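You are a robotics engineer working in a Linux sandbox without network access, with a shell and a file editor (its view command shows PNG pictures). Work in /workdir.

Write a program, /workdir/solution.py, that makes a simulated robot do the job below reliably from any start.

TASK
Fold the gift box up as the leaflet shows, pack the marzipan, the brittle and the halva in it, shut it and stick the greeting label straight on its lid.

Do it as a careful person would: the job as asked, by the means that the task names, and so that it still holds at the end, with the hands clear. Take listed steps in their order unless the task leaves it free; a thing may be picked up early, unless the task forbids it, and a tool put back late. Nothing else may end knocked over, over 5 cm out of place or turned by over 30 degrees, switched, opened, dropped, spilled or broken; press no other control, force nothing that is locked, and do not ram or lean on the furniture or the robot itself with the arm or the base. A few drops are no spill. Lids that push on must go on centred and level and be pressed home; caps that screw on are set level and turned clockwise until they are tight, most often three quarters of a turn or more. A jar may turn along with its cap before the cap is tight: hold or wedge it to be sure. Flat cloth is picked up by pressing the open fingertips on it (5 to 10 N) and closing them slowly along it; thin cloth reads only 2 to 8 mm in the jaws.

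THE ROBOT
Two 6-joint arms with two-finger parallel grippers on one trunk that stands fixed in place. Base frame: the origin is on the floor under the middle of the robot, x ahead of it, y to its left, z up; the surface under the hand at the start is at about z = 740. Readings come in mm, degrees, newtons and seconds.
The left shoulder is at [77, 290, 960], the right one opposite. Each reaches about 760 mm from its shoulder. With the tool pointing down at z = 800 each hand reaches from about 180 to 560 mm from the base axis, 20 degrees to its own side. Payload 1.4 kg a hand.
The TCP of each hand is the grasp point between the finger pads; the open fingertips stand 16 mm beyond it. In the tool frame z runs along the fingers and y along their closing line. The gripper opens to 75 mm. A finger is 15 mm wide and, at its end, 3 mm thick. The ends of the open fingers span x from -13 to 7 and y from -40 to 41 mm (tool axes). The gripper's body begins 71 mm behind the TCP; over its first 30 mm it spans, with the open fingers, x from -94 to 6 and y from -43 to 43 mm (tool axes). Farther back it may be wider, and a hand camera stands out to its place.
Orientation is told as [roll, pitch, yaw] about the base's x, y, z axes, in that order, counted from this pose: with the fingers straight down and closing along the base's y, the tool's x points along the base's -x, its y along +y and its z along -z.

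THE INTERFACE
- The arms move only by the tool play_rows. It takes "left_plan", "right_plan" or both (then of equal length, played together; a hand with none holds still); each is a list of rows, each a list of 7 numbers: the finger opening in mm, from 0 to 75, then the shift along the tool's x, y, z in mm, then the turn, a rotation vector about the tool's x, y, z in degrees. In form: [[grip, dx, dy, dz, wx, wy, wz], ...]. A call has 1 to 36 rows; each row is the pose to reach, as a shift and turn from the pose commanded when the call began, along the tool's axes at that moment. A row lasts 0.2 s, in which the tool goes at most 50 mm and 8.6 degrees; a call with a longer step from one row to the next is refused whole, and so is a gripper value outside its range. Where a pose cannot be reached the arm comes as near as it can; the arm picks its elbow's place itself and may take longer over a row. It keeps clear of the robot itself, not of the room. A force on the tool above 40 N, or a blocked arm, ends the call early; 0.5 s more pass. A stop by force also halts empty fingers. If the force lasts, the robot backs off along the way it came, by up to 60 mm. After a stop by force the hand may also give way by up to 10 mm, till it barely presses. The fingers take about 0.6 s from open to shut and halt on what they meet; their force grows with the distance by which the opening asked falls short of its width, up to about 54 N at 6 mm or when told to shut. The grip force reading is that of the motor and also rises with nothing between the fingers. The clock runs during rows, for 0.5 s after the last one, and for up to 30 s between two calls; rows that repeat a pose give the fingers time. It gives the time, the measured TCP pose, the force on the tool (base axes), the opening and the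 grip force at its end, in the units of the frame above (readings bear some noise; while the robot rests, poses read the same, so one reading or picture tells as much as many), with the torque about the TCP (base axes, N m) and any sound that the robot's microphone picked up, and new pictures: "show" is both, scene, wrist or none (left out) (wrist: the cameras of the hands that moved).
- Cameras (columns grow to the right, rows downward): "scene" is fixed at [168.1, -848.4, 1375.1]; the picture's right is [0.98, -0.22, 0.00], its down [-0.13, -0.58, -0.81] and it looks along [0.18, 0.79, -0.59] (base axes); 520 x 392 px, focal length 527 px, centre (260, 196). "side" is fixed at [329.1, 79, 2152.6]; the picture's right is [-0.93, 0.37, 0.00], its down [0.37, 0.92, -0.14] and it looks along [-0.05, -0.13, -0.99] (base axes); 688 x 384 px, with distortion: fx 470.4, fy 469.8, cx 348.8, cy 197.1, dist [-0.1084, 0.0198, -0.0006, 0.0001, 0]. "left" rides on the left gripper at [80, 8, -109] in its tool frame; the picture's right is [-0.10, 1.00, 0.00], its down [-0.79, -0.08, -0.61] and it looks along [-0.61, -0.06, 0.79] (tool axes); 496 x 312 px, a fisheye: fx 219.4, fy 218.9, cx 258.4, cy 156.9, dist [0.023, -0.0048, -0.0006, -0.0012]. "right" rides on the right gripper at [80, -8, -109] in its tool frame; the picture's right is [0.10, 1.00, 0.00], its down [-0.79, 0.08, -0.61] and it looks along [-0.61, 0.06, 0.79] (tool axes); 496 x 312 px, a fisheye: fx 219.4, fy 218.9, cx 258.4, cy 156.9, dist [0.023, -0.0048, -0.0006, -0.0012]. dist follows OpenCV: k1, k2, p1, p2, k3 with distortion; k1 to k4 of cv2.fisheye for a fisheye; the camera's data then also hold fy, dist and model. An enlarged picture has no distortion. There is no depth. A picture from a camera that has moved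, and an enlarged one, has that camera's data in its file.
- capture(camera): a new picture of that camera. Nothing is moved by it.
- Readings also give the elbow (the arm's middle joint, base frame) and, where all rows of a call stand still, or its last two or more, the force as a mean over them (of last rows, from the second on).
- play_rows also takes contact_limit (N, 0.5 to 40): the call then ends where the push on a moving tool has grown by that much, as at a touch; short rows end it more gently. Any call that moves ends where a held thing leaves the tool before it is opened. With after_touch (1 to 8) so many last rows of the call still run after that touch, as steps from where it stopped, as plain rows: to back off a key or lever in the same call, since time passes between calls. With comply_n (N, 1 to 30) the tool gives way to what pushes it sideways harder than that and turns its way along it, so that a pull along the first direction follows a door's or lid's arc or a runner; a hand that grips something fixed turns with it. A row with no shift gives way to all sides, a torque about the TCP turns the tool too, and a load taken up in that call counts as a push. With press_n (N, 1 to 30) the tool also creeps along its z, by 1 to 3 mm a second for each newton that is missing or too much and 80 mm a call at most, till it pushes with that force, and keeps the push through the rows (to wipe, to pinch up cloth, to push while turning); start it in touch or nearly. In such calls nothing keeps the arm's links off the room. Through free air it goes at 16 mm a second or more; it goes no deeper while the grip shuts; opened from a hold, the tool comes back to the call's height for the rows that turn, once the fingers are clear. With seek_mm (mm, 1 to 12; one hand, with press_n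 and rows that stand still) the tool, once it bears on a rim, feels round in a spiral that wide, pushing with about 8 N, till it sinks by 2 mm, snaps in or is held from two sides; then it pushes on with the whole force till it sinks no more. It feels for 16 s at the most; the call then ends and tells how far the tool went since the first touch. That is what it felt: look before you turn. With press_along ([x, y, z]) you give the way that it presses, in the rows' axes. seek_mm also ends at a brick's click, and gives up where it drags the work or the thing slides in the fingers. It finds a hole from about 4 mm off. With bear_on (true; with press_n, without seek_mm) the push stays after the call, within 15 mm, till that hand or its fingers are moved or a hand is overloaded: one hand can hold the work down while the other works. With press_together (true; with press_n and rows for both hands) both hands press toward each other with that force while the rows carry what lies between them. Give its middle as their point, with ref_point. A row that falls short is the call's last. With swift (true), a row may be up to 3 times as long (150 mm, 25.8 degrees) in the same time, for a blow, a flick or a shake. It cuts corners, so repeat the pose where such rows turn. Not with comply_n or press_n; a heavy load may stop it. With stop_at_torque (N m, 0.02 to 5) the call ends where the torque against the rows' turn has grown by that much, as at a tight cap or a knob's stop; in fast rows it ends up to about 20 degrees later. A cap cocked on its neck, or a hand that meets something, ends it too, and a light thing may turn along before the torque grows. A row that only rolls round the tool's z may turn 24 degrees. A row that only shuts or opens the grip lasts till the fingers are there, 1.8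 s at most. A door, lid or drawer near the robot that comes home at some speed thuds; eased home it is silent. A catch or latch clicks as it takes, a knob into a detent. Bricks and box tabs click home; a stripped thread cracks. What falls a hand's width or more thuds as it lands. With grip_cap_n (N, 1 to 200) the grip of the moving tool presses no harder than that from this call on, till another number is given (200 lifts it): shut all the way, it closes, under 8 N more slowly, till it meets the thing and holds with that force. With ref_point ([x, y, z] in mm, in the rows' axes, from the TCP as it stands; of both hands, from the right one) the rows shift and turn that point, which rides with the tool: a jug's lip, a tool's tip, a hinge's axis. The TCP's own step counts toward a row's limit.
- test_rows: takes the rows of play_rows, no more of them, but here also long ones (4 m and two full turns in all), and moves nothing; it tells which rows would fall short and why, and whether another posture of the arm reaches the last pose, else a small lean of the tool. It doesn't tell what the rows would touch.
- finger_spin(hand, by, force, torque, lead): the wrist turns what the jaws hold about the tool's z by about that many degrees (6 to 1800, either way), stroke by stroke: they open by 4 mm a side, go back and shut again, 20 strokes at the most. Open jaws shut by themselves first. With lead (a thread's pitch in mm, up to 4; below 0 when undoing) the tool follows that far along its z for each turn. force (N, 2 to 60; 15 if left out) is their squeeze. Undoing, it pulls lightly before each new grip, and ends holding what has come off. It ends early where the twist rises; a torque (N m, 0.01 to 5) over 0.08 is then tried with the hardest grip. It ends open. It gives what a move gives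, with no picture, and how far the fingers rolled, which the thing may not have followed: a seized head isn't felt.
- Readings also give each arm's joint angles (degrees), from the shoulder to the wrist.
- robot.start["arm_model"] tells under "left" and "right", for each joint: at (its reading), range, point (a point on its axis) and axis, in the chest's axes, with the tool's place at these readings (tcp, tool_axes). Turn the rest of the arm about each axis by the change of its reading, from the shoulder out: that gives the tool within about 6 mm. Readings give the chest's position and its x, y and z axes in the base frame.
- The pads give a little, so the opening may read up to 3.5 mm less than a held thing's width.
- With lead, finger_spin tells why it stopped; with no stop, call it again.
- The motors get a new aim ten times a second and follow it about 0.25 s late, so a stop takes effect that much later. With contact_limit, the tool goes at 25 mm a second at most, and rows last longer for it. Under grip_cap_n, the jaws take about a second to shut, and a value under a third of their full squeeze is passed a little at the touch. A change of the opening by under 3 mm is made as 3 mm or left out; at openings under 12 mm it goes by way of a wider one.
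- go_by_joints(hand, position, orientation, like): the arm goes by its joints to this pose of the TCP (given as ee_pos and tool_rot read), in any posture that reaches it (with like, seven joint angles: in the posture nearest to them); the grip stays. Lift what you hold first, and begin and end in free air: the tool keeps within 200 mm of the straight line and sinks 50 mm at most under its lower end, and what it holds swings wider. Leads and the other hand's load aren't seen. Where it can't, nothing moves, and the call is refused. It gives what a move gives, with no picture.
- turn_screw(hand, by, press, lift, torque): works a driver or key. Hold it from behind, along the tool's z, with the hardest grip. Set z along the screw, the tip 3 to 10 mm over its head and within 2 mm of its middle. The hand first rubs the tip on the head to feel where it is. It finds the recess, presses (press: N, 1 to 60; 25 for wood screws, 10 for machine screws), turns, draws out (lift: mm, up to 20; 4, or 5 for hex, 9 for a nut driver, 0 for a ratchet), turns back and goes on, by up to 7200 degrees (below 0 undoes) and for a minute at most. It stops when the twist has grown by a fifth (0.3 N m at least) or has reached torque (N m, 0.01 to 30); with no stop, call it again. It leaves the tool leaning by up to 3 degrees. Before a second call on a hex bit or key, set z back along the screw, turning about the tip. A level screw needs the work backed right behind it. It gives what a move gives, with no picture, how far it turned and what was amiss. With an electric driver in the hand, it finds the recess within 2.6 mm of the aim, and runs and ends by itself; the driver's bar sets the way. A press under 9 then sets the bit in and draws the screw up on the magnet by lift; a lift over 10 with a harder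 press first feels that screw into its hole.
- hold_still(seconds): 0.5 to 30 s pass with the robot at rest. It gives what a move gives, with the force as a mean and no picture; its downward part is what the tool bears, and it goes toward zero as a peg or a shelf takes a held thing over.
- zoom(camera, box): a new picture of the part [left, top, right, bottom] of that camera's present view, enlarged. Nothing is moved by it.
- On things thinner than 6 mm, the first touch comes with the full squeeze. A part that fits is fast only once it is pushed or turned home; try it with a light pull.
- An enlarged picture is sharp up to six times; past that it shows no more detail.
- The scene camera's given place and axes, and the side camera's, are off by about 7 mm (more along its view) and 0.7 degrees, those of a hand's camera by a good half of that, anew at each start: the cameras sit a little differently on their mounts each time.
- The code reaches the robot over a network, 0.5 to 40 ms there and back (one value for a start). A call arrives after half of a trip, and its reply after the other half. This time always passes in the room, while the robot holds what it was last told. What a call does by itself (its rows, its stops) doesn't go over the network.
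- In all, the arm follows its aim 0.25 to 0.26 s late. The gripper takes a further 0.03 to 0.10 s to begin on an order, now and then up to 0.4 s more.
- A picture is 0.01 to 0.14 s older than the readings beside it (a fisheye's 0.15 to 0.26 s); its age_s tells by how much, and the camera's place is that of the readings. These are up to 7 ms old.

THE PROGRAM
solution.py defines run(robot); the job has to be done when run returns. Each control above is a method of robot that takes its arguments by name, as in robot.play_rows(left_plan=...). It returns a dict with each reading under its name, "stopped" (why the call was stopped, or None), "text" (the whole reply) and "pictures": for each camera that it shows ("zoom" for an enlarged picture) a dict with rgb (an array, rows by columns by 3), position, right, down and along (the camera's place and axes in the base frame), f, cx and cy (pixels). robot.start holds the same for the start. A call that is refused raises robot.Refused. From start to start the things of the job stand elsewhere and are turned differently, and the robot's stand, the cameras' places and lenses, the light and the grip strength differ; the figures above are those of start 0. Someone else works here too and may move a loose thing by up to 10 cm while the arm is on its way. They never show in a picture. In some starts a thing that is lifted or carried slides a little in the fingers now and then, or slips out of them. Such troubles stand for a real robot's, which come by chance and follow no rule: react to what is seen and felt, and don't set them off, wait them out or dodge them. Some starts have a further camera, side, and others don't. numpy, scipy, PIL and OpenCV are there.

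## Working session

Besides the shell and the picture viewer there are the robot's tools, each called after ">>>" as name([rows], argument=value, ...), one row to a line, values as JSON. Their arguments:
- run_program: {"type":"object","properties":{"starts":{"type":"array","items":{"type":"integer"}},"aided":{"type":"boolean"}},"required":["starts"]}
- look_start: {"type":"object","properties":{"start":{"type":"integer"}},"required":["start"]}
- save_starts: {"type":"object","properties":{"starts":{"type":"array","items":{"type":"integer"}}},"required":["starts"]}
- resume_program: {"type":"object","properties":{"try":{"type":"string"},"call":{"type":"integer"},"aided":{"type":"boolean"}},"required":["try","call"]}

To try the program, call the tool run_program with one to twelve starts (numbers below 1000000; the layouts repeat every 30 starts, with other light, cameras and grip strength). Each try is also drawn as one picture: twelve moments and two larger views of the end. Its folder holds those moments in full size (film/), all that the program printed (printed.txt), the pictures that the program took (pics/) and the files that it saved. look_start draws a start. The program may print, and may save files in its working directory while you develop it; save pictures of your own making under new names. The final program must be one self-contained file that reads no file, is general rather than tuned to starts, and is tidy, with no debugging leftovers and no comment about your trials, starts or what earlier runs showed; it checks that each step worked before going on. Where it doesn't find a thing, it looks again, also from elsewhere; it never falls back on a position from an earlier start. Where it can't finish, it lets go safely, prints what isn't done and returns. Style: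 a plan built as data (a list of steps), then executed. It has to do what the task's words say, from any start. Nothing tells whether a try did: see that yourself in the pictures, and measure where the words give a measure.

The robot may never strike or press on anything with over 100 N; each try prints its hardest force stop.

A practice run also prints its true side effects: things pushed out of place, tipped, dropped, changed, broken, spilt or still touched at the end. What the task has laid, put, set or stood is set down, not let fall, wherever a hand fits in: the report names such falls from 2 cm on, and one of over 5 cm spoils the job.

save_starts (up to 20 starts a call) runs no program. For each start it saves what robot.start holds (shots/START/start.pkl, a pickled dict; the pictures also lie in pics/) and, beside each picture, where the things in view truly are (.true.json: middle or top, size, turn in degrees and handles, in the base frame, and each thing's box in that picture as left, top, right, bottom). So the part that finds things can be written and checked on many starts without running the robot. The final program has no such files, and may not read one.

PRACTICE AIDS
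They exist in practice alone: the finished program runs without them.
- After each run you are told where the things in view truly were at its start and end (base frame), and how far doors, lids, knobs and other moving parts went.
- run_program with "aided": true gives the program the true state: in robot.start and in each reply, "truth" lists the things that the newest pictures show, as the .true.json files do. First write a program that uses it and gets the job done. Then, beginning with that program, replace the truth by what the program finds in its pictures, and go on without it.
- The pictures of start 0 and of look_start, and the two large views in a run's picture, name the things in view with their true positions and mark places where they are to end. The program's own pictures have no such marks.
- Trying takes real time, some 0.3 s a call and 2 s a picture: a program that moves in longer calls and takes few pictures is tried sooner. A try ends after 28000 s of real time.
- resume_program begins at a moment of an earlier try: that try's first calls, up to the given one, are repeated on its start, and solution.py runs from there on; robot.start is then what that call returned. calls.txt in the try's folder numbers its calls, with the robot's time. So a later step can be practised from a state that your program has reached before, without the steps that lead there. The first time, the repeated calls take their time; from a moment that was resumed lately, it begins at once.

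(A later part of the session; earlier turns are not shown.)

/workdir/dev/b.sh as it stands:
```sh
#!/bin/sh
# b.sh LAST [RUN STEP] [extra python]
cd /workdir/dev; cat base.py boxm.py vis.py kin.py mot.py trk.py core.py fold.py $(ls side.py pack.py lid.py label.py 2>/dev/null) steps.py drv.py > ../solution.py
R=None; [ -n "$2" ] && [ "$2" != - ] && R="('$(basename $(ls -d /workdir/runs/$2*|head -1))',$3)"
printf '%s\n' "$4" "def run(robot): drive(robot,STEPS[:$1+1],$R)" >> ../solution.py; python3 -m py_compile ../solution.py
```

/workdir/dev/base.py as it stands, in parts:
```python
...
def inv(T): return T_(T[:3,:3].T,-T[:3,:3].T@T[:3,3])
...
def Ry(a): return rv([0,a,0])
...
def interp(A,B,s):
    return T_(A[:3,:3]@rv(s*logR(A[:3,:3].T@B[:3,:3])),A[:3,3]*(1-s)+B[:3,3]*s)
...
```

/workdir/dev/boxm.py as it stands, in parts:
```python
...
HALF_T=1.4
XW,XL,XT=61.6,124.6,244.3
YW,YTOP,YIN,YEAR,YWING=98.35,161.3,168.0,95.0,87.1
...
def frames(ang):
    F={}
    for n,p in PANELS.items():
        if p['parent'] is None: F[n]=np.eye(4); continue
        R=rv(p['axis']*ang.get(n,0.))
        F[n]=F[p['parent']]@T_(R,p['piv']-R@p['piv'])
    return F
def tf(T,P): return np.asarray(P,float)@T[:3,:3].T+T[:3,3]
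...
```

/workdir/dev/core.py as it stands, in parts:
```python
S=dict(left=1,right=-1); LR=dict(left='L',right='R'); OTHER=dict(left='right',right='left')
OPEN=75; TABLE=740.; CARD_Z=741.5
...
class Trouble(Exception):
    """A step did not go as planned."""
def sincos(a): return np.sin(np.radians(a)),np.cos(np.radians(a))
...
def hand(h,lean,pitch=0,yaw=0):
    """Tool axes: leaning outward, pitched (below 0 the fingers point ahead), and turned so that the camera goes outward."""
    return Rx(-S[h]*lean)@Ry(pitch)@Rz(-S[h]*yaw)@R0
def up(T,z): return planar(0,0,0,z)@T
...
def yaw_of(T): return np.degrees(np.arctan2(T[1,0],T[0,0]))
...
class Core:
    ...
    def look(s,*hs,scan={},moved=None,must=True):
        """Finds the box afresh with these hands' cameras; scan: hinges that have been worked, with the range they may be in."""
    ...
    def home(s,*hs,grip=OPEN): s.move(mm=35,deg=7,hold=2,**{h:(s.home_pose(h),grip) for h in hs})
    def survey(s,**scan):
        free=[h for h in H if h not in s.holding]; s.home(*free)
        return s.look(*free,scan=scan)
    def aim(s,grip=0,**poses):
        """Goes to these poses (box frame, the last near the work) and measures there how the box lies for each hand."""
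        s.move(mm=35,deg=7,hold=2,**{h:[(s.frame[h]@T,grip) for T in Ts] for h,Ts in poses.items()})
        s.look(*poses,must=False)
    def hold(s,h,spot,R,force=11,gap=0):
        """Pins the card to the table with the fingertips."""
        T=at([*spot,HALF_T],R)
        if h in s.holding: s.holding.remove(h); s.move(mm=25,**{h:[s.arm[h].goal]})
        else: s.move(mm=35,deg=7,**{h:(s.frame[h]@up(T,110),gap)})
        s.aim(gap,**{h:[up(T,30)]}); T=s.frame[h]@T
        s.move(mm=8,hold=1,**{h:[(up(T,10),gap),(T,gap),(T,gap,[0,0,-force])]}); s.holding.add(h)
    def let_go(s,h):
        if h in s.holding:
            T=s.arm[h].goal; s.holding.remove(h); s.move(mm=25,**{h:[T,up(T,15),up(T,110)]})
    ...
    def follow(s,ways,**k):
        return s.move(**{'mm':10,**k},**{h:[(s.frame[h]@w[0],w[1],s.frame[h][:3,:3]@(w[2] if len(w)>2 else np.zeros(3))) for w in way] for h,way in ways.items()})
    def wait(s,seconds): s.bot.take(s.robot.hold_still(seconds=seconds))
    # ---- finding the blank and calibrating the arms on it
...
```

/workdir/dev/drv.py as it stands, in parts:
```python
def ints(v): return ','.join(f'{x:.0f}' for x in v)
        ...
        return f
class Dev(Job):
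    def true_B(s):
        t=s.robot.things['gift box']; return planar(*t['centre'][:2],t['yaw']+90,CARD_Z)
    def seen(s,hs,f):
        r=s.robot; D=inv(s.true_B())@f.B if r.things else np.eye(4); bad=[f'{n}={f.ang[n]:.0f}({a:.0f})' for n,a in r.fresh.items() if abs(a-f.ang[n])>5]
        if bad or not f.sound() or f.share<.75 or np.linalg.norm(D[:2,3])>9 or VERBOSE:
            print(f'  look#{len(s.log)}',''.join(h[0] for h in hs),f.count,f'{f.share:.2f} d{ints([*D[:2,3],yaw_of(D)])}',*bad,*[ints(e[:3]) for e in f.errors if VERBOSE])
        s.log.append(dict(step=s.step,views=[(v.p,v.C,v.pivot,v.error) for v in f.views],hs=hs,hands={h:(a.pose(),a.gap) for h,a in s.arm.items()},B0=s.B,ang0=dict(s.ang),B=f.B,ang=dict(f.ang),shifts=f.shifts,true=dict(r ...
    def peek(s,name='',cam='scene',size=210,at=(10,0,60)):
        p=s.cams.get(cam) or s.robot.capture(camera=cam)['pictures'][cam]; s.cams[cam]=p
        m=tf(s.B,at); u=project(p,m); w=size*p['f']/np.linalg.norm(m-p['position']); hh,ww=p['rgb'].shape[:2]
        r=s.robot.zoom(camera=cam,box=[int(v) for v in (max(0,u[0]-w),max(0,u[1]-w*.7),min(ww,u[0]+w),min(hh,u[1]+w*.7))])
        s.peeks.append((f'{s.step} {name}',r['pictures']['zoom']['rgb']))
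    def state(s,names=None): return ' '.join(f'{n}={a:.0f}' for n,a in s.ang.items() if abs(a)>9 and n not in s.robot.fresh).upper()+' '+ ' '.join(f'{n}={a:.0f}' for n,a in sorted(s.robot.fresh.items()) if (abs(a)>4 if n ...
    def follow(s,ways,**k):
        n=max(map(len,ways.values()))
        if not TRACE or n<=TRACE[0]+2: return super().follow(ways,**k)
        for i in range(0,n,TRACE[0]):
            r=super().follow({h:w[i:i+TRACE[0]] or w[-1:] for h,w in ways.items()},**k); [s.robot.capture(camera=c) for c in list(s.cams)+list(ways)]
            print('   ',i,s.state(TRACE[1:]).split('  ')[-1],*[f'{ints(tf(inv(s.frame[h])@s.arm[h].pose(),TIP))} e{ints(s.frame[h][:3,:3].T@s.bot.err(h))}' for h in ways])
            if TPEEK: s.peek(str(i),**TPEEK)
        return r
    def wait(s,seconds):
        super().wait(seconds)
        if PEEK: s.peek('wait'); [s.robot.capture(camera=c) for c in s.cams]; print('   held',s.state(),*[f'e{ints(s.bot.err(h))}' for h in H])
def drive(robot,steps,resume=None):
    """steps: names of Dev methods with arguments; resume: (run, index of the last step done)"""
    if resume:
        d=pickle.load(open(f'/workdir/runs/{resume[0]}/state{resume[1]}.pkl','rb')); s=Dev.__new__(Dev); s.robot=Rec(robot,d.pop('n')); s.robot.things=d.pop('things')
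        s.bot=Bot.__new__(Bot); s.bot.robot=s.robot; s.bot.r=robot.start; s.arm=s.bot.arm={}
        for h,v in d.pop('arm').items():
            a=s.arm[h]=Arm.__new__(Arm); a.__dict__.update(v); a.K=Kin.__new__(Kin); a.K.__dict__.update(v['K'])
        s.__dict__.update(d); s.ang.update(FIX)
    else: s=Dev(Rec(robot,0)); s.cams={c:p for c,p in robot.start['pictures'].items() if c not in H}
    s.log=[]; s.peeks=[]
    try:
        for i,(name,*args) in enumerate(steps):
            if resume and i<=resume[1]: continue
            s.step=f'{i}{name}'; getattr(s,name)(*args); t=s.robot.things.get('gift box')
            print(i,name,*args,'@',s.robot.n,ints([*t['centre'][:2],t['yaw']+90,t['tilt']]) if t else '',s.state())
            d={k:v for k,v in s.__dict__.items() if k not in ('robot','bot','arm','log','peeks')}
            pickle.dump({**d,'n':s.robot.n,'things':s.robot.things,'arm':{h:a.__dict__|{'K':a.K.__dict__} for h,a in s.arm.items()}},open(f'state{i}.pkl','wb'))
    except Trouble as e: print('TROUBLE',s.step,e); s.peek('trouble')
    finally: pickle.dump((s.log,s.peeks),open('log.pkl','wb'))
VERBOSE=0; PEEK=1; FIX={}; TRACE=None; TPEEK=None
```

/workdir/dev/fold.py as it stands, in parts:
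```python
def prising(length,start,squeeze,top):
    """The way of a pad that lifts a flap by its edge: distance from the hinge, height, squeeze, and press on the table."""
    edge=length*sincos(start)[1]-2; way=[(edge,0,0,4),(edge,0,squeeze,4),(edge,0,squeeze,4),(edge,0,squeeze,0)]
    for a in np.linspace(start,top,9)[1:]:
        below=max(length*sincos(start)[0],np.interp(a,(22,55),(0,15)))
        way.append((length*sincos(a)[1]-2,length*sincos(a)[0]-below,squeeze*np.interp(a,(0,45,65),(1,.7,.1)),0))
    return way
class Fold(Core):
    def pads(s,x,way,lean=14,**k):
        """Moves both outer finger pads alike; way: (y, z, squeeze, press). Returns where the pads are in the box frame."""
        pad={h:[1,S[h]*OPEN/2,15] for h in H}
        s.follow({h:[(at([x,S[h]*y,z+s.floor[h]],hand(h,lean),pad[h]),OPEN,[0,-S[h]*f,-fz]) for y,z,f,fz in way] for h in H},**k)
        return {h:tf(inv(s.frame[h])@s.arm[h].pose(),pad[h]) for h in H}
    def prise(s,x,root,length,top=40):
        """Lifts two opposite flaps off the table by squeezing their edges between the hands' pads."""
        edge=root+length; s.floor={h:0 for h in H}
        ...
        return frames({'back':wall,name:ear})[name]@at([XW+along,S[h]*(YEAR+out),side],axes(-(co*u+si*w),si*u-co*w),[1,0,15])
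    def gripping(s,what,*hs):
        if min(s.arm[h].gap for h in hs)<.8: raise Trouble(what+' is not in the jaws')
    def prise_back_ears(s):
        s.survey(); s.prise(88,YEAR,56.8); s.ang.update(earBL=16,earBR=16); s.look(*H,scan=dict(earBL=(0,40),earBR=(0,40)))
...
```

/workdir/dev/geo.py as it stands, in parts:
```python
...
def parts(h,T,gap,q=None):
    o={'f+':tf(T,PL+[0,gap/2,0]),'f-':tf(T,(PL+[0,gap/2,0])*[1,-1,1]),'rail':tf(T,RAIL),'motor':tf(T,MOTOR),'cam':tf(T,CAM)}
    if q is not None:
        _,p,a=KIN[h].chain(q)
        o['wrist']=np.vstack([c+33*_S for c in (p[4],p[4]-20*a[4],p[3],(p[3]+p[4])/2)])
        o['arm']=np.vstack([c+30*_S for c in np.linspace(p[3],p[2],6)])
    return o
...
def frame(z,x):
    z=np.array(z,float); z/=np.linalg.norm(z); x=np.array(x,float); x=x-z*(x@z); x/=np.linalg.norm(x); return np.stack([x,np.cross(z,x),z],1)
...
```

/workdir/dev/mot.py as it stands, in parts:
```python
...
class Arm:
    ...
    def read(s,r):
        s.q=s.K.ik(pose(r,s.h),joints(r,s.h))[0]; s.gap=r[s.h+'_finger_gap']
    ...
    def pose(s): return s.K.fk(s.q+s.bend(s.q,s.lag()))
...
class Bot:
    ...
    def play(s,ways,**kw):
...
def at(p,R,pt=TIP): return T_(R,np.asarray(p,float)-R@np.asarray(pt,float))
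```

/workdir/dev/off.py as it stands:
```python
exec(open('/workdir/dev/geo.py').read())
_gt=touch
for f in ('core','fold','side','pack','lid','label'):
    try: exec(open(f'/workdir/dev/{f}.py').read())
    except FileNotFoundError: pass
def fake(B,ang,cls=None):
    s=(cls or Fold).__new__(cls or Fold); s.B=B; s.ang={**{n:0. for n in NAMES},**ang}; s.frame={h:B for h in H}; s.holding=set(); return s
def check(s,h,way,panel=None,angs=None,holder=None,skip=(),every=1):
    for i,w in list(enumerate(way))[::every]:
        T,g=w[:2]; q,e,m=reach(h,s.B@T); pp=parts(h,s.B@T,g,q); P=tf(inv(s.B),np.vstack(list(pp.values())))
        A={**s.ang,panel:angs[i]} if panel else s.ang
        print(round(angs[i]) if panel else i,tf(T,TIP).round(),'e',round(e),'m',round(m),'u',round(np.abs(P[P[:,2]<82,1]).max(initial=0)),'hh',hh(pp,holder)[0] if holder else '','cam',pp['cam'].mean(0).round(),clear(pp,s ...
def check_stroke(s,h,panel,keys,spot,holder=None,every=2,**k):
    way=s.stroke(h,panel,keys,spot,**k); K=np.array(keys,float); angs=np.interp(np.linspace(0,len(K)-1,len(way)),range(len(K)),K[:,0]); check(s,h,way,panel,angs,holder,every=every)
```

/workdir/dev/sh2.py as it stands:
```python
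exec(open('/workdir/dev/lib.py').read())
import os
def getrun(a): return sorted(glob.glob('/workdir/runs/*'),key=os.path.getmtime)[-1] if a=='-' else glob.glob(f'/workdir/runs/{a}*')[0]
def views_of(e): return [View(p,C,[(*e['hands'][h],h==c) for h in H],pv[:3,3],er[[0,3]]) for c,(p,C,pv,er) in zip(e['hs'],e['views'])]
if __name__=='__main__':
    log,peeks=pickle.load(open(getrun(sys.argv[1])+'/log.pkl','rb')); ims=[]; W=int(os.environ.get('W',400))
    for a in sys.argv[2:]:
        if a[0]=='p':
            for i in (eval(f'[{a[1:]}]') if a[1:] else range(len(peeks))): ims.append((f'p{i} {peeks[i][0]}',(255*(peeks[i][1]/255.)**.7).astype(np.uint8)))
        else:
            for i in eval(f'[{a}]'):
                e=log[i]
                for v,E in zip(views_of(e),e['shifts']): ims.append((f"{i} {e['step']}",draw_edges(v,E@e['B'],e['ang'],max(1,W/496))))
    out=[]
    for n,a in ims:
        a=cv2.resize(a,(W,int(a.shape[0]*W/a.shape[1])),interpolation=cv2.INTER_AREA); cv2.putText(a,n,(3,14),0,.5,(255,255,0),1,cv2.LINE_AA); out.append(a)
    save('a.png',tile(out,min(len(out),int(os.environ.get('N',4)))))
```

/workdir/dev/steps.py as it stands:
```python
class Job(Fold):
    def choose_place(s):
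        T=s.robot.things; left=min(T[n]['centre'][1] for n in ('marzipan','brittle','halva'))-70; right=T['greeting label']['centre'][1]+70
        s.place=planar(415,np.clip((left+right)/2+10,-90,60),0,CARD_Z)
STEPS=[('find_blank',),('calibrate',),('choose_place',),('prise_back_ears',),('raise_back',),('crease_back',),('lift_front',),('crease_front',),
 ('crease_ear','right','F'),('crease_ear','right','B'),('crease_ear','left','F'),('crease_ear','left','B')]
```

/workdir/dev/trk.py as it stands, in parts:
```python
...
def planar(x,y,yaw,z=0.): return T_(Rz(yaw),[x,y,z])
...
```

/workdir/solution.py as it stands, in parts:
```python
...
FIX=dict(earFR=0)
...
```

```bash
cd /workdir; cat > dev/side.py <<'E'
ROOT=(YTOP+YIN)/2
def side_angles(h,outer,fold): return {'outer'+LR[h]:outer,'top'+LR[h]:fold,'inner'+LR[h]:fold}
def on_flap(h,outer,fold,r=42,off=0):
    """Distance from the middle and height of a spot on the outside of a side flap's inner wall, r from its crease."""
    p=tf(frames(side_angles(h,outer,fold))['inner'+LR[h]],[0,S[h]*(YIN+r),-HALF_T-off])
    return abs(p[1]),p[2]
class Sides(Fold):
    def flap(s,h): return s.ang['outer'+LR[h]],(s.ang['top'+LR[h]]+s.ang['inner'+LR[h]])/2
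    def lift_side(s,h):
        """Prises a side flap up by its edge and curls it, while the other hand pins the base."""
        gap=42; n=LR[h]
        if h in s.holding: s.let_go(h); s.home(h)
        s.hold(OTHER[h],(0,-S[h]*50),hand(OTHER[h],25,0,90),16,OPEN)
        def pad(u,z,f=0,fz=0,pitch=0): return at([-8,S[h]*u,z],hand(h,14,pitch),[1,S[h]*gap/2,15]),gap,[0,-S[h]*f,-fz]
        s.aim(gap,**{h:[pad(240,110)[0],pad(240,30)[0]]})
        s.follow({h:[pad(240,12),pad(240,-1.5),pad(240,-1.5,0,4)]},hold=1); floor=max(-3,tf(inv(s.frame[h])@s.arm[h].pose(),[1,S[h]*gap/2,15])[2])
        way=[pad(ROOT+r,floor+z,f,fz) for r,z,f,fz in prising(63.7,0,7,68)]
        s.follow({h:way+[pad(*on_flap(h,a,b,44),1,0,p) for a,b,p in ((12,38,-6),(26,42,-12),(42,46,-18))]},mm=6); s.wait(3)
        s.follow({h:[pad(*on_flap(h,26,30,44),pitch=-15),pad(215,85,pitch=-10),pad(215,130,pitch=-10)]},mm=18,hold=3)
        s.ang.update(side_angles(h,24,26)); s.look(h,scan={'outer'+n:(0,60),'inner'+n:(0,70)})
    def roll_side(s,h):
        """Rolls a side flap over the ears in the open jaws, and pinches its tabs into their slots."""
        def tip(u,z,lean,gap,f=0): return at([-12,S[h]*u,z],hand(h,lean,-15),[1,-S[h]*gap/2,15]),gap,[0,-S[h]*f,0]
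        a,b=s.flap(h); u,z=on_flap(h,a,b,42,20)
        way=[tip(u+10,z+40,30,30),tip(u,z,30,30)]+[tip(*on_flap(h,a,b),*k) for a,b,*k in ((45,44,32,45,1),(65,50,30,54,1.5),(80,48,29,55,2),(91,48,28,55,2),(91,57,21,51,1.5),(91,66,14,43,1),(90,74,8,34),(90,82,3,22))]
        s.follow({h:way},mm=7,hold=2); s.peek('rolled'); print(s.state())
        T=at([-12,S[h]*95,20],hand(h,0,-15))
        r=s.follow({h:[(T,10),(T,0)]},hold=6,kw=dict(grip_cap_n=20)); print(r['text'][-420:]); s.wait(1)
        s.follow({h:[(T,30),(T,30),(T,30),(up(T,90),30)]},kw=dict(grip_cap_n=200),mm=20)
        s.ang.update(side_angles(h,90,90)); s.ang.update({'earF'+LR[h]:90,'earB'+LR[h]:90}); s.survey(front=(60,95),back=(60,95)); s.peek('after')
E
python3 - <<'E'
s=open('/workdir/dev/steps.py').read()
s=s.replace("class Job(Fold)","class Job(Sides)").replace("('crease_ear','left','B')]","('crease_ear','left','B'),\n ('lift_side','right'),('roll_side','right'),('lift_side','left'),('roll_side','left')]")
open('/workdir/dev/steps.py','w').write(s)
E
dev/b.sh 13 054 11 "TRACE=(3,'outerR','topR','innerR','earFR','earBR','front','back'); TPEEK=dict(cam='scene',size=130,at=(0,-140,40))"
```

```text
(no output)
```

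>>> resume_program(try="054_start7", call=154, aided=true)

```text
start 7: the program ran to its end; ended at 383 s after 70 calls; force stops 1, the hardest at 41 N; side effects: eid box is still touched; picture: runs/055_start7/film.png
truly, at the start (base frame, mm): gift box middle [317.0, -31.0, 741.0], turned -97.0 degrees; marzipan middle [570.0, 432.0, 757.0], turned 165.0 degrees; gift box inside top [321.0, -31.0, 743.0], turned -97.0 degrees; brittle middle [555.0, 351.0, 756.0], turned 169.0 degrees; halva middle [539.0, 271.0, 757.0], turned 173.0 degrees; greeting label middle [469.0, -362.0, 815.0], turned -106.0 degrees; gift box front wall middle [225.0, -19.0, 741.0], turned to 0.0 degrees (shut 90.0, open 0.0); gift box right front ear middle [211.0, -140.0, 741.0], turned to -0.0 degrees (shut 90.0, open 0.0); gift box right outer wall middle [301.0, -160.0, 741.0], turned to 0.0 degrees (shut 90.0, open 0.0); gift box right wall top middle [296.0, -194.0, 741.0], turned to 0.0 degrees (shut 90.0, open 0.0); gift box back wall middle [410.0, -43.0, 741.0], turned to -0.0 degrees (shut 90.0, open 0.0); gift box right back ear middle [393.0, -164.0, 741.0], turned to 0.0 degrees (shut 90.0, open 0.0); gift box left front ear middle [242.0, 102.0, 741.0], turned to -0.0 degrees (shut 90.0, open 0.0); gift box right inner wall middle [292.0, -228.0, 741.0], turned to 0.0 degrees (shut 90.0, open 0.0); gift box left outer wall middle [334.0, 98.0, 741.0], turned to 0.0 degrees (shut 90.0, open 0.0); gift box left wall top middle [339.0, 133.0, 741.0], turned to 0.0 degrees (shut 90.0, open 0.0)
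truly, at the end (base frame, mm): gift box middle [430.0, -44.0, 741.0], turned -85.0 degrees; marzipan middle [570.0, 432.0, 757.0], turned 165.0 degrees; gift box inside top [434.0, -44.0, 743.0], turned -85.0 degrees; brittle middle [555.0, 351.0, 756.0], turned 169.0 degrees; halva middle [539.0, 271.0, 757.0], turned 173.0 degrees; greeting label middle [469.0, -362.0, 815.0], turned -106.0 degrees; gift box left front ear middle [379.0, 52.0, 777.0], turned to 78.1 degrees (shut 90.0, open 0.0); gift box left back ear middle [469.0, 61.0, 779.0], turned to 76.3 degrees (shut 90.0, open 0.0); gift box left outer wall middle [419.0, 85.0, 741.0], turned to 0.0 degrees (shut 90.0, open 0.0); gift box front wall middle [362.0, -50.0, 772.0], turned to 76.7 degrees (shut 90.0, open 0.0); gift box back wall middle [503.0, -38.0, 771.0], turned to 68.1 degrees (shut 90.0, open 0.0); gift box left wall top middle [415.0, 120.0, 742.0], turned to 0.6 degrees (shut 90.0, open 0.0); gift box left inner wall middle [412.0, 154.0, 742.0], turned to 0.4 degrees (shut 90.0, open 0.0); gift box lid middle [537.0, -35.0, 856.0], turned to -0.2 degrees (shut 90.0, open 0.0); gift box left lid wing middle [528.0, 75.0, 856.0], turned to 0.0 degrees (shut 90.0, open 0.0); gift box right front ear middle [396.0, -151.0, 777.0], turned to 72.1 degrees (shut 90.0, open 0.0)
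truly, parts that move: gift box front wall turns from 90 (shut) to 0 (open) degrees: 0 at the start, 0 to 82 on the way, 76.7 at the end; gift box right front ear turns from 90 (shut) to 0 (open) degrees: -0 at the start, -1.1 to 133.1 on the way, 72.1 at the end; gift box right outer wall turns from 90 (shut) to 0 (open) degrees: 0 at the start, 0 to 0.1 on the way, 0.1 at the end; gift box right wall top turns from 90 (shut) to 0 (open) degrees: 0 at the start, 0 to 0.7 on the way, 0.5 at the end; gift box back wall turns from 90 (shut) to 0 (open) degrees: -0 at the start, -0 to 76 on the way, 68.1 at the end; gift box right back ear turns from 90 (shut) to 0 (open) degrees: 0 at the start, 0 to 132.2 on the way, 77.2 at the end; gift box left front ear turns from 90 (shut) to 0 (open) degrees: -0 at the start, -1.1 to 137 on the way, 78.1 at the end; gift box right inner wall turns from 90 (shut) to 0 (open) degrees: 0 at the start, 0 to 0.8 on the way, 0.6 at the end
  look#0 l 282 0.88 d6,-9,-0
  look#1 r 333 0.81 d6,-8,-0
    0  back=68 earBR=77 earFR=78 front=78 innerR=1 outerR=0 topR=1 -10,-169,51 e-2,36,6
    3  back=68 earBR=77 earFR=78 front=78 innerR=1 outerR=0 topR=1 -13,-168,65 e-5,35,1
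    6  back=68 earBR=77 earFR=78 front=78 innerR=1 outerR=0 topR=1 -11,-160,80 e-3,29,1
    9  back=68 earBR=77 earFR=78 front=78 innerR=1 outerR=0 topR=1 -10,-163,86 e-2,3,-3
    12  back=68 earBR=77 earFR=78 front=78 outerR=0 topR=1 -11,-90,83 e-3,5,-2
   held  back=68 earBL=76 earBR=77 earFL=78 earFR=78 front=78 e-4,5,-2 e-3,6,-2
  look#2 r 401 0.89 d6,-6,-0 innerR=-16(1) topR=22(1)
12 lift_side right @ 194 430,-44,5,0 EARFR=79 EARBR=77 back=68 earBL=76 earFL=78 front=78
STOP stopped in row 36 (right hand): the force on the tool passed its limit at 41 N (the readings are from after the stop); the commanded pose is now the measured one
    0 EARBR=77 back=68 earFR=78 front=78 innerR=1 outerR=0 topR=1 -13,-192,31 e0,0,0
    3 INNERR=-16 back=68 earBR=77 earFR=78 front=78 outerR=0 topR=1 -6,-77,59 e6,-3,9
    6  back=68 earBR=77 earFR=78 front=78 innerR=1 outerR=0 topR=1 -2,-98,35 e9,-13,8
    9  back=68 earBR=77 earFR=78 front=78 innerR=1 outerR=0 topR=1 -3,-102,30 e9,-12,8
 back=68 earBL=76 earBR=77 earFL=78 earFR=78 front=78
t_mean force: [-4.37, -2.64, 0.94]
right_wrist_torque: [0.04, -0.02, 0.02]
right_finger_gap: 0.0
right_grip_force: 20.9
right_joint angles: [22.0, 36.0, 0.0, 102.9, 26.6, 95.4, 14.3]
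right_elbow: [222.1, -234.0, 1173.8]
right joints allow a turn about the tool's z of: [100.0, -140.0]
chest position: [-0.1, 0.1, 959.9]
chest axes: [[1.0, 0.0, 0.0], [0.0, 1.0, 0.0], [0.0, 0.0, 1.0]]
stops so far: 1, the hardest at 41 N
   held  back=68 earBL=76 earBR=77 earFL=78 earFR=72 front=77 e-1,3,1 e11,-11,8
  look#3 r 335 0.74 d3,-19,2 earFR=90(72)
13 roll_side right @ 224 430,-44,5,0 OUTERR=86 TOPR=90 INNERR=90 EARBR=79 back=68 earBL=76 earFL=78 earFR=72 front=77
```

```bash
cd /workdir; W=400 N=4 python3 dev/sh2.py - 1 p0,1,6; sed -n 155,170p runs/055_start7/calls.txt | tr '\n' ';'
```

```text
155 320.9 s play_rows;156 322.7 s play_rows;157 324.0 s play_rows;158 325.6 s play_rows;159 325.6 s capture;160 328.8 s play_rows;161 332.5 s play_rows;162 332.6 s capture;163 334.7 s play_rows;164 337.6 s play_rows;165 337.7 s capture;166 337.7 s capture;167 337.8 s capture;168 337.8 s zoom;169 339.6 s play_rows;170 339.6 s capture;
```

View /workdir/v/a.png

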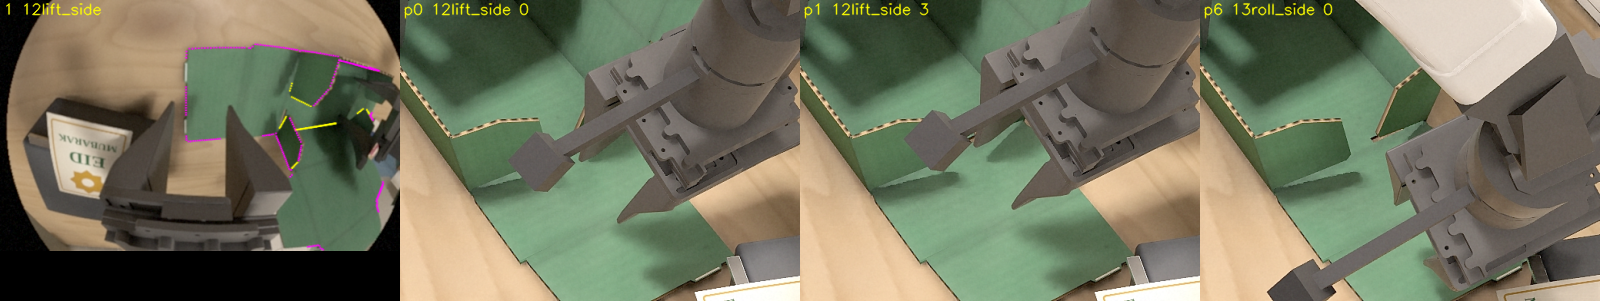

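```bash
cd /workdir; python3 - <<'E'
s=open('dev/drv.py').read()
s=s.replace("    s.log=[]; s.peeks=[]\n","""    s.log=[]; s.peeks=[]; trail=[]; play=s.bot.play
    def logged(ways,**k):
        trail.extend((s.step,h,s.B,w[0],w[1]) for h,v in ways.items() for w in v); return play(ways,**k)
    s.bot.play=logged
""").replace("    finally: pickle.dump((s.log,s.peeks),open('log.pkl','wb'))","    finally: pickle.dump((s.log,s.peeks),open('log.pkl','wb')); pickle.dump(trail,open('trail.pkl','wb'))")
s=s.replace("class Dev(Job):\n","""class Dev(Job):
    def true_things(s):
        T=s.robot.things; L=T['greeting label']; sw=[T[n] for n in ('marzipan','brittle','halva')]; c=np.mean([t['centre'] for t in sw],0); ax=np.array(sw[0]['centre'])-sw[2]['centre']
        s.label=planar(*L['centre'][:2],L['yaw']+90,815); s.board=planar(*c[:2],np.degrees(np.arctan2(ax[1],ax[0])),748)
        s.sweets={t['name']:planar(*t['centre'][:2],t['yaw'],748) for t in sw}
""")
s=s.replace("s.__dict__.update(d); s.ang.update(FIX)","s.__dict__.update(d); s.ang.update(FIX)\n        if not hasattr(s,'label'): s.true_things()")
open('dev/drv.py','w').write(s)
E
cat > dev/foot.py <<'E'
exec(open('/workdir/dev/off.py').read())
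import os
run=sorted(glob.glob('/workdir/runs/*'),key=os.path.getmtime)[-1] if sys.argv[1]=='-' else glob.glob(f'/workdir/runs/{sys.argv[1]}*')[0]
tr=pickle.load(open(run+'/trail.pkl','rb')); out={}
for st,h,B,T,g in tr: out.setdefault((st,h),[]).append(tf(inv(B),np.vstack(list(parts(h,T,g).values()))))
xs=np.arange(-160,181,40); print('x',xs)
for (st,h),P in out.items():
    P=np.vstack(P)
    for z in ((80,) if h=='right' else (30,10)):
        u=[int(np.abs(P[(P[:,2]<z)&(np.abs(P[:,0]-x)<=20),1]).max(initial=0)) for x in xs]
        if max(u)>170: print(st,h,z,u)
E
cat > dev/place.py <<'E'
SIZE=dict(marzipan=(100,32,18),brittle=(75,42,17),halva=(60,46,18))
def rectangle(T,length,width): return tf(T,[(x,y,0) for x in np.linspace(-length/2,length/2,13) for y in np.linspace(-width/2,width/2,13) if length/2 in(x,-x) or width/2 in(y,-y)])
# The room that the work takes beside the box, clear of each neighbour: from x, to x, out to y (box frame).
FLAPS=dict(feeder=[(-63,63,232)],board=[(-63,63,232)])
ROOM=dict(
    walls=dict(feeder=[(-63,63,232),(-130,170,235)],board=[(-63,63,232)]),
    right=dict(feeder=[(-16,88,278)],board=[(-63,63,232)]),
    left=dict(feeder=[(-150,150,170)],board=[(-63,63,232),(-16,10,246)],sweets=[(-40,45,262)]))
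class Placing(Core):
    def clearance(s,places,room):
        near=dict(feeder=np.vstack([rectangle(s.label,85,60),rectangle(s.label@planar(40,0,0),120,118)]),board=rectangle(s.board,250,130),
                  sweets=np.vstack([rectangle(T,*SIZE[n][:2]) for n,T in s.sweets.items()]))
        least=np.full(len(places),99.); si,co=sincos(places[:,2:])
        for name,spans in room.items():
            dx,dy=near[name][:,0]-places[:,:1],near[name][:,1]-places[:,1:2]; x,y=co*dx+si*dy,np.abs(co*dy-si*dx)
            for x0,x1,out in spans:
                a,b=np.maximum(x0-x,x-x1),y-out; least=np.minimum(least,np.where((a>0)&(b>0),np.hypot(a,b),np.maximum(a,b)).min(1))
        return least
    def best_place(s,work,low,high):
        """Where to put the box, with x between low and high, so that the work has room; None if it has that already."""
        now=np.array([*s.B[:2,3],yaw_of(s.B)])
        places=np.array([now]+[(x,y,a) for x in np.arange(low,high+1,10) for y in range(-140,101,10) for a in range(-20,21,5)])
        x,y,a=places.T; cost=3*np.maximum(0,28-s.clearance(places,ROOM[work]))+np.abs(a)*.6+np.abs(y)*.1+(x-low)*.2+np.abs(x-np.clip(x,low-8,high+8))*5
        cost[0]-=14; best=np.argmin(cost)
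        return planar(*places[best],CARD_Z) if best else None
    def slide_box(s,work,low,high):
        """Takes the box by its front wall and slides it to where the next work has room."""
        place=s.best_place(work,low,high)
        if place is None: return
        print('   to',ints([*place[:2,3],yaw_of(place)]))
        h='right' if place[1,3]+s.B[1,3]<0 else 'left'
        for g in H: s.let_go(g)
        s.survey(); wall=min(88,s.ang['front']+5)
        def grip(depth): return frames({'front':wall})['front']@at([-XL+depth,S[h]*42,0],Ry(-90)@hand(h,15,0,90))
        s.aim(30,**{h:[grip(-70),grip(-20)]}); s.follow({h:[(grip(24),30),(grip(24),0)]},hold=2,kw=dict(grip_cap_n=25)); s.gripping('the front wall',h)
        s.frame={g:E@inv(s.B)@place for g,E in s.frame.items()}; s.B=place
        s.follow({h:[(grip(24),0)]},mm=12,deg=3,hold=2); s.follow({h:[(grip(24),30)]*3+[(grip(-60),30)]},mm=20,kw=dict(grip_cap_n=200)); s.survey()
E
python3 - <<'E'
s=open('/workdir/dev/fold.py').read()
g=s[s.index("    def gripping("):s.index("    def prise_back_ears")]
s=s.replace(g,'').replace("class Fold(Core)","class Fold(Placing)"); open('/workdir/dev/fold.py','w').write(s)
s=open('/workdir/dev/core.py').read().replace("    def wait(s,seconds)",g+"    def wait(s,seconds)"); open('/workdir/dev/core.py','w').write(s)
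s=open('/workdir/dev/steps.py').read()
s=s.replace("('lift_side','right'),('roll_side','right'),('lift_side','left')","('slide_box','right',370,420),('lift_side','right'),('roll_side','right'),('slide_box','left',350,420),('lift_side','left')")
open('/workdir/dev/steps.py','w').write(s)
s=open('/workdir/dev/side.py').read()
s=s.replace("[1,S[h]*gap/2,15])[2])\n","[1,S[h]*gap/2,15])[2])\n        if floor>8: raise Trouble('the finger does not get down beside the flap')\n")
open('/workdir/dev/side.py','w').write(s)
E
sed -i 's/core.py fold.py/core.py place.py fold.py/' dev/b.sh; sed -i "s/('core','fold'/('core','place','fold'/" dev/off.py
dev/b.sh 13 054 11 "TRACE=(3,'outerR','topR','innerR'); TPEEK=dict(cam='scene',size=130,at=(0,-140,40))"
```

```text
(no output)
```

>>> resume_program(try="054_start7", call=154, aided=true)

```text
start 7: the program ran to its end; ended at 367 s after 50 calls; force stops 0; side effects: eid box is still touched; picture: runs/056_start7/film.png
truly, at the start (base frame, mm): gift box middle [317.0, -31.0, 741.0], turned -97.0 degrees; marzipan middle [570.0, 432.0, 757.0], turned 165.0 degrees; gift box inside top [321.0, -31.0, 743.0], turned -97.0 degrees; brittle middle [555.0, 351.0, 756.0], turned 169.0 degrees; halva middle [539.0, 271.0, 757.0], turned 173.0 degrees; greeting label middle [469.0, -362.0, 815.0], turned -106.0 degrees; gift box front wall middle [225.0, -19.0, 741.0], turned to 0.0 degrees (shut 90.0, open 0.0); gift box right front ear middle [211.0, -140.0, 741.0], turned to -0.0 degrees (shut 90.0, open 0.0); gift box right outer wall middle [301.0, -160.0, 741.0], turned to 0.0 degrees (shut 90.0, open 0.0); gift box right wall top middle [296.0, -194.0, 741.0], turned to 0.0 degrees (shut 90.0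, open 0.0); gift box back wall middle [410.0, -43.0, 741.0], turned to -0.0 degrees (shut 90.0, open 0.0); gift box right back ear middle [393.0, -164.0, 741.0], turned to 0.0 degrees (shut 90.0, open 0.0); gift box left front ear middle [242.0, 102.0, 741.0], turned to -0.0 degrees (shut 90.0, open 0.0); gift box right inner wall middle [292.0, -228.0, 741.0], turned to 0.0 degrees (shut 90.0, open 0.0); gift box left outer wall middle [334.0, 98.0, 741.0], turned to 0.0 degrees (shut 90.0, open 0.0); gift box left wall top middle [339.0, 133.0, 741.0], turned to 0.0 degrees (shut 90.0, open 0.0)
truly, at the end (base frame, mm): gift box middle [365.0, 11.0, 741.0], turned -89.0 degrees; marzipan middle [570.0, 432.0, 757.0], turned 165.0 degrees; gift box inside top [369.0, 11.0, 743.0], turned -89.0 degrees; brittle middle [555.0, 351.0, 756.0], turned 169.0 degrees; halva middle [539.0, 271.0, 757.0], turned 173.0 degrees; greeting label middle [469.0, -362.0, 815.0], turned -106.0 degrees; gift box left front ear middle [324.0, 111.0, 775.0], turned to 78.1 degrees (shut 90.0, open 0.0); gift box left back ear middle [412.0, 113.0, 779.0], turned to 76.2 degrees (shut 90.0, open 0.0); gift box left outer wall middle [363.0, 141.0, 742.0], turned to 0.0 degrees (shut 90.0, open 0.0); gift box front wall middle [299.0, 10.0, 772.0], turned to 81.6 degrees (shut 90.0, open 0.0); gift box back wall middle [439.0, 12.0, 771.0], turned to 68.0 degrees (shut 90.0, open 0.0); gift box right inner wall middle [368.0, -166.0, 791.0], turned to 44.4 degrees (shut 90.0, open 0.0); gift box left wall top middle [362.0, 176.0, 742.0], turned to 0.7 degrees (shut 90.0, open 0.0); gift box right wall top middle [368.0, -151.0, 761.0], turned to 6.3 degrees (shut 90.0, open 0.0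); gift box left inner wall middle [362.0, 210.0, 742.0], turned to 0.4 degrees (shut 90.0, open 0.0); gift box right lid wing middle [476.0, -98.0, 856.0], turned to -1.1 degrees (shut 90.0, open 0.0)
truly, parts that move: gift box front wall turns from 90 (shut) to 0 (open) degrees: 0 at the start, 0 to 82.8 on the way, 81.6 at the end; gift box right front ear turns from 90 (shut) to 0 (open) degrees: -0 at the start, -0 to 77.7 on the way, 77.7 at the end; gift box right outer wall turns from 90 (shut) to 0 (open) degrees: 0 at the start, 0 to 36.5 on the way, 36.5 at the end; gift box right wall top turns from 90 (shut) to 0 (open) degrees: 0 at the start, 0 to 17.2 on the way, 6.3 at the end; gift box back wall turns from 90 (shut) to 0 (open) degrees: -0 at the start, -0 to 68.3 on the way, 68 at the end; gift box right back ear turns from 90 (shut) to 0 (open) degrees: 0 at the start, 0 to 77.3 on the way, 77.2 at the end; gift box left front ear turns from 90 (shut) to 0 (open) degrees: -0 at the start, -0 to 78.1 on the way, 78.1 at the end; gift box right inner wall turns from 90 (shut) to 0 (open) degrees: 0 at the start, 0 to 80.8 on the way, 44.4 at the end
   to 370,10,0
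  look#0 lr 1287 0.91 d7,-6,-0
12 slide_box right 370 420 @ 166 365,11,1,0 FRONT=82 BACK=68 earBL=76 earBR=77 earFL=78 earFR=78
  look#3 l 280 0.88 d8,-8,-1
  look#4 r 325 0.85 d8,-6,-1
    0 EARBR=77 innerR=1 outerR=0 topR=1 -11,-204,2 e-3,2,0
    3 EARBR=77 innerR=5 outerR=3 topR=5 -10,-203,19 e-2,-0,-1
    6 EARBR=77 innerR=12 outerR=3 topR=13 -10,-198,34 e-2,-9,-2
    9  innerR=31 outerR=-0 topR=16 -10,-187,43 e-2,-21,-2
    12  innerR=80 outerR=36 topR=17 -10,-100,83 e-3,-5,-2
   held  back=68 earBL=76 earBR=77 earFL=78 earFR=78 front=82 innerR=81 outerR=36 topR=17 e-4,6,-1 e-2,-4,-2
  look#5 r 371 0.84 d27,-4,-5 innerR=26(44) topR=26(6)
13 lift_side right @ 204 365,11,1,0 OUTERR=15 EARFR=77 EARBR=76 back=68 earBL=76 earFL=78 front=82 innerR=44 topR=6
```

```bash
cd /workdir; python3 - <<'E'
s=open('/workdir/dev/side.py').read()
s=s.replace("""def side_angles(h,outer,fold): return {'outer'+LR[h]:outer,'top'+LR[h]:fold,'inner'+LR[h]:fold}""","""def side_angles(h,outer,fold):
    top=np.interp(fold,(0,65,90),(0,25,90)); return {'outer'+LR[h]:outer,'top'+LR[h]:top,'inner'+LR[h]:2*fold-top}""")
s=s.replace("""pad(215,130,pitch=-10)]},mm=18,hold=3)
        s.ang.update(side_angles(h,24,26)); s.look(h,scan={'outer'+n:(0,60),'inner'+n:(0,70)})""","""pad(215,130,pitch=-10)]},mm=18)
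        s.ang.update(side_angles(h,16,26)); s.survey(**{'outer'+n:(0,60),'inner'+n:(0,90)})""")
s=s.replace("print(r['text'][-420:])","print([l for l in r['text'].split('\\n') if 'sound' in l or 'gap' in l],[k for k in r if 'sound' in k])")
open('/workdir/dev/side.py','w').write(s)
E
dev/b.sh 14 056 12 "TRACE=(2,'outerR','topR','innerR','earFR','earBR','front','back'); TPEEK=dict(cam='scene',size=130,at=(0,-110,40))"; sed -i 's/n<=TRACE\[0\]+2: return/n<=TRACE[0]+2 or not s.step.startswith(TSTEP): return/; s/TPEEK=None/TPEEK=None; TSTEP=""/' dev/drv.py; dev/b.sh 14 056 12 "TSTEP='14'; TRACE=(2,'outerR','topR','innerR','earFR','earBR','front','back'); TPEEK=dict(cam='scene',size=130,at=(0,-110,40))"
```

```text
(no output)
```

>>> resume_program(try="056_start7", call=166, aided=true)

```text
start 7: the program ran to its end; ended at 394 s after 51 calls; force stops 0; side effects: eid box is still touched; picture: runs/057_start7/film.png
truly, at the start (base frame, mm): gift box middle [317.0, -31.0, 741.0], turned -97.0 degrees; marzipan middle [570.0, 432.0, 757.0], turned 165.0 degrees; gift box inside top [321.0, -31.0, 743.0], turned -97.0 degrees; brittle middle [555.0, 351.0, 756.0], turned 169.0 degrees; halva middle [539.0, 271.0, 757.0], turned 173.0 degrees; greeting label middle [469.0, -362.0, 815.0], turned -106.0 degrees; gift box front wall middle [225.0, -19.0, 741.0], turned to 0.0 degrees (shut 90.0, open 0.0); gift box right front ear middle [211.0, -140.0, 741.0], turned to -0.0 degrees (shut 90.0, open 0.0); gift box right outer wall middle [301.0, -160.0, 741.0], turned to 0.0 degrees (shut 90.0, open 0.0); gift box right wall top middle [296.0, -194.0, 741.0], turned to 0.0 degrees (shut 90.0, open 0.0); gift box back wall middle [410.0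, -43.0, 741.0], turned to -0.0 degrees (shut 90.0, open 0.0); gift box right back ear middle [393.0, -164.0, 741.0], turned to 0.0 degrees (shut 90.0, open 0.0); gift box left front ear middle [242.0, 102.0, 741.0], turned to -0.0 degrees (shut 90.0, open 0.0); gift box right inner wall middle [292.0, -228.0, 741.0], turned to 0.0 degrees (shut 90.0, open 0.0); gift box left outer wall middle [334.0, 98.0, 741.0], turned to 0.0 degrees (shut 90.0, open 0.0); gift box left wall top middle [339.0, 133.0, 741.0], turned to 0.0 degrees (shut 90.0, open 0.0)
truly, at the end (base frame, mm): gift box middle [365.0, 10.0, 741.0], turned -89.0 degrees; marzipan middle [570.0, 432.0, 757.0], turned 165.0 degrees; gift box inside top [369.0, 11.0, 743.0], turned -89.0 degrees; brittle middle [555.0, 351.0, 756.0], turned 169.0 degrees; halva middle [539.0, 271.0, 757.0], turned 173.0 degrees; greeting label middle [469.0, -362.0, 815.0], turned -106.0 degrees; gift box left front ear middle [323.0, 110.0, 776.0], turned to 78.1 degrees (shut 90.0, open 0.0); gift box left back ear middle [411.0, 113.0, 779.0], turned to 76.2 degrees (shut 90.0, open 0.0); gift box left outer wall middle [363.0, 140.0, 742.0], turned to 0.1 degrees (shut 90.0, open 0.0); gift box front wall middle [298.0, 9.0, 772.0], turned to 79.6 degrees (shut 90.0, open 0.0); gift box back wall middle [438.0, 12.0, 771.0], turned to 69.1 degrees (shut 90.0, open 0.0); gift box left wall top middle [362.0, 175.0, 742.0], turned to 0.6 degrees (shut 90.0, open 0.0); gift box left inner wall middle [362.0, 210.0, 742.0], turned to 0.4 degrees (shut 90.0, open 0.0); gift box right inner wall middle [368.0, -153.0, 791.0], turned to 3.2 degrees (shut 90.0, open 0.0); gift box left lid wing middle [469.0, 123.0,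 857.0], turned to 0.0 degrees (shut 90.0, open 0.0); gift box lid middle [471.0, 12.0, 856.0], turned to -0.3 degrees (shut 90.0, open 0.0)
truly, parts that move: gift box front wall turns from 90 (shut) to 0 (open) degrees: 0 at the start, 0 to 82.8 on the way, 79.6 at the end; gift box right front ear turns from 90 (shut) to 0 (open) degrees: -0 at the start, -0 to 98.4 on the way, 77.8 at the end; gift box right outer wall turns from 90 (shut) to 0 (open) degrees: 0 at the start, 0 to 27.4 on the way, 11 at the end; gift box right wall top turns from 90 (shut) to 0 (open) degrees: 0 at the start, 0 to 135.8 on the way, 71.8 at the end; gift box back wall turns from 90 (shut) to 0 (open) degrees: -0 at the start, -0 to 69.1 on the way, 69.1 at the end; gift box right back ear turns from 90 (shut) to 0 (open) degrees: 0 at the start, 0 to 96.5 on the way, 77.3 at the end; gift box left front ear turns from 90 (shut) to 0 (open) degrees: -0 at the start, -0 to 78.1 on the way, 78.1 at the end; gift box right inner wall turns from 90 (shut) to 0 (open) degrees: 0 at the start, 0 to 14.2 on the way, 3.2 at the end
  look#0 l 280 0.91 d8,-8,-0
  look#1 r 325 0.94 d8,-6,-1
   held  back=68 earBL=76 earBR=77 earFL=78 earFR=78 front=82 innerR=13 outerR=26 topR=87 e-4,7,-1 e-2,-4,-3
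  look#2 r 378 0.82 d7,-5,-1 innerR=89(3)
13 lift_side right @ 182 365,11,1,0 TOPR=9 EARFR=78 EARBR=77 back=68 earBL=76 earFL=78 front=82
    0 EARBR=77 back=68 earFR=78 front=82 innerR=3 outerR=11 topR=47 -13,-190,46 e-1,-1,-2
    2  back=68 earBR=77 earFR=78 front=82 innerR=10 outerR=19 topR=108 -12,-109,61 e0,-1,-0
    4  back=69 earBR=96 earFR=98 front=82 innerR=10 outerR=14 topR=136 -10,-77,53 e1,0,1
    6  back=69 earBR=77 earFR=85 front=82 innerR=3 outerR=11 topR=72 -10,-78,36 e1,5,1
    8  back=69 earBR=77 earFR=82 front=80 innerR=3 outerR=11 topR=72 -12,-91,23 e-1,-1,-1
 back=69 earBL=76 earBR=77 earFL=78 earFR=82 front=80 outerR=11 topR=72
['left_finger_gap: 74.8', 'right_finger_gap: 2.3'] []
   held  back=69 earBL=76 earBR=77 earFL=78 earFR=89 front=80 outerR=11 topR=72 e-4,7,-1 e2,2,0
  look#3 r 303 0.65 d8,-3,-0 innerR=90(3)
14 roll_side right @ 217 365,10,1,0 OUTERR=86 TOPR=90 EARFR=90 EARBR=89 back=69 earBL=76 earFL=78 front=80
```

```bash
cd /workdir; python3 - <<'E'
s=open('/workdir/dev/side.py').read()
i=s.index("        s.follow({h:way+[pad(*on_flap"); j=s.index("    def roll_side")
s=s[:i]+'''        s.follow({h:way+[pad(*on_flap(h,a,b,44),1,0,p) for a,b,p in ((10,42,-4),(16,52,-8))]},mm=6); s.wait(3)
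        s.follow({h:[pad(200,45),pad(200,floor+3)]},mm=15); gap=OPEN
        way=[pad(190,floor+3)]+[pad(YW+r,floor+z+3,f,0,-15*min(1,z/35)) for r,z,f,_ in prising(66,12,5,66)]
        s.follow({h:way+[pad(YW+2+42*sincos(a)[1],42*sincos(a)[0],2.5,0,-15) for a in (78,88,95)]},mm=6); s.wait(5)
        s.follow({h:[pad(135,35,pitch=-15),pad(160,60,pitch=-15),pad(160,140,pitch=-15)]},mm=18)
        s.follow({h:[(at([-60,S[h]*150,125],hand(h,10,-25)),OPEN)]},mm=25,hold=3)
        s.ang.update(side_angles(h,50,26)); s.look(h,must=False); s.ang.update(side_angles(h,50,26))
'''+s[j:]
s=s.replace("""        way=[tip(u+10,z+40,30,30),tip(u,z,30,30)]+[tip(*on_flap(h,a,b),*k) for a,b,*k in ((45,44,32,45,1),(65,50,30,54,1.5),(80,48,29,55,2),""","""        s.follow({h:[tip(u+10,z+50,30,45),tip(u,z,30,50)]},mm=25)
        way=[tip(*on_flap(h,a,b),*k) for a,b,*k in ((56,30,30,54,0),(70,36,30,56,1),(82,42,29,56,2),""")
open('/workdir/dev/side.py','w').write(s)
E
dev/b.sh 14 056 12 "TSTEP='14'; TRACE=(2,'outerR','topR','innerR','earFR','earBR','front','back'); TPEEK=dict(cam='scene',size=130,at=(0,-110,40))"
```

```text
(no output)
```

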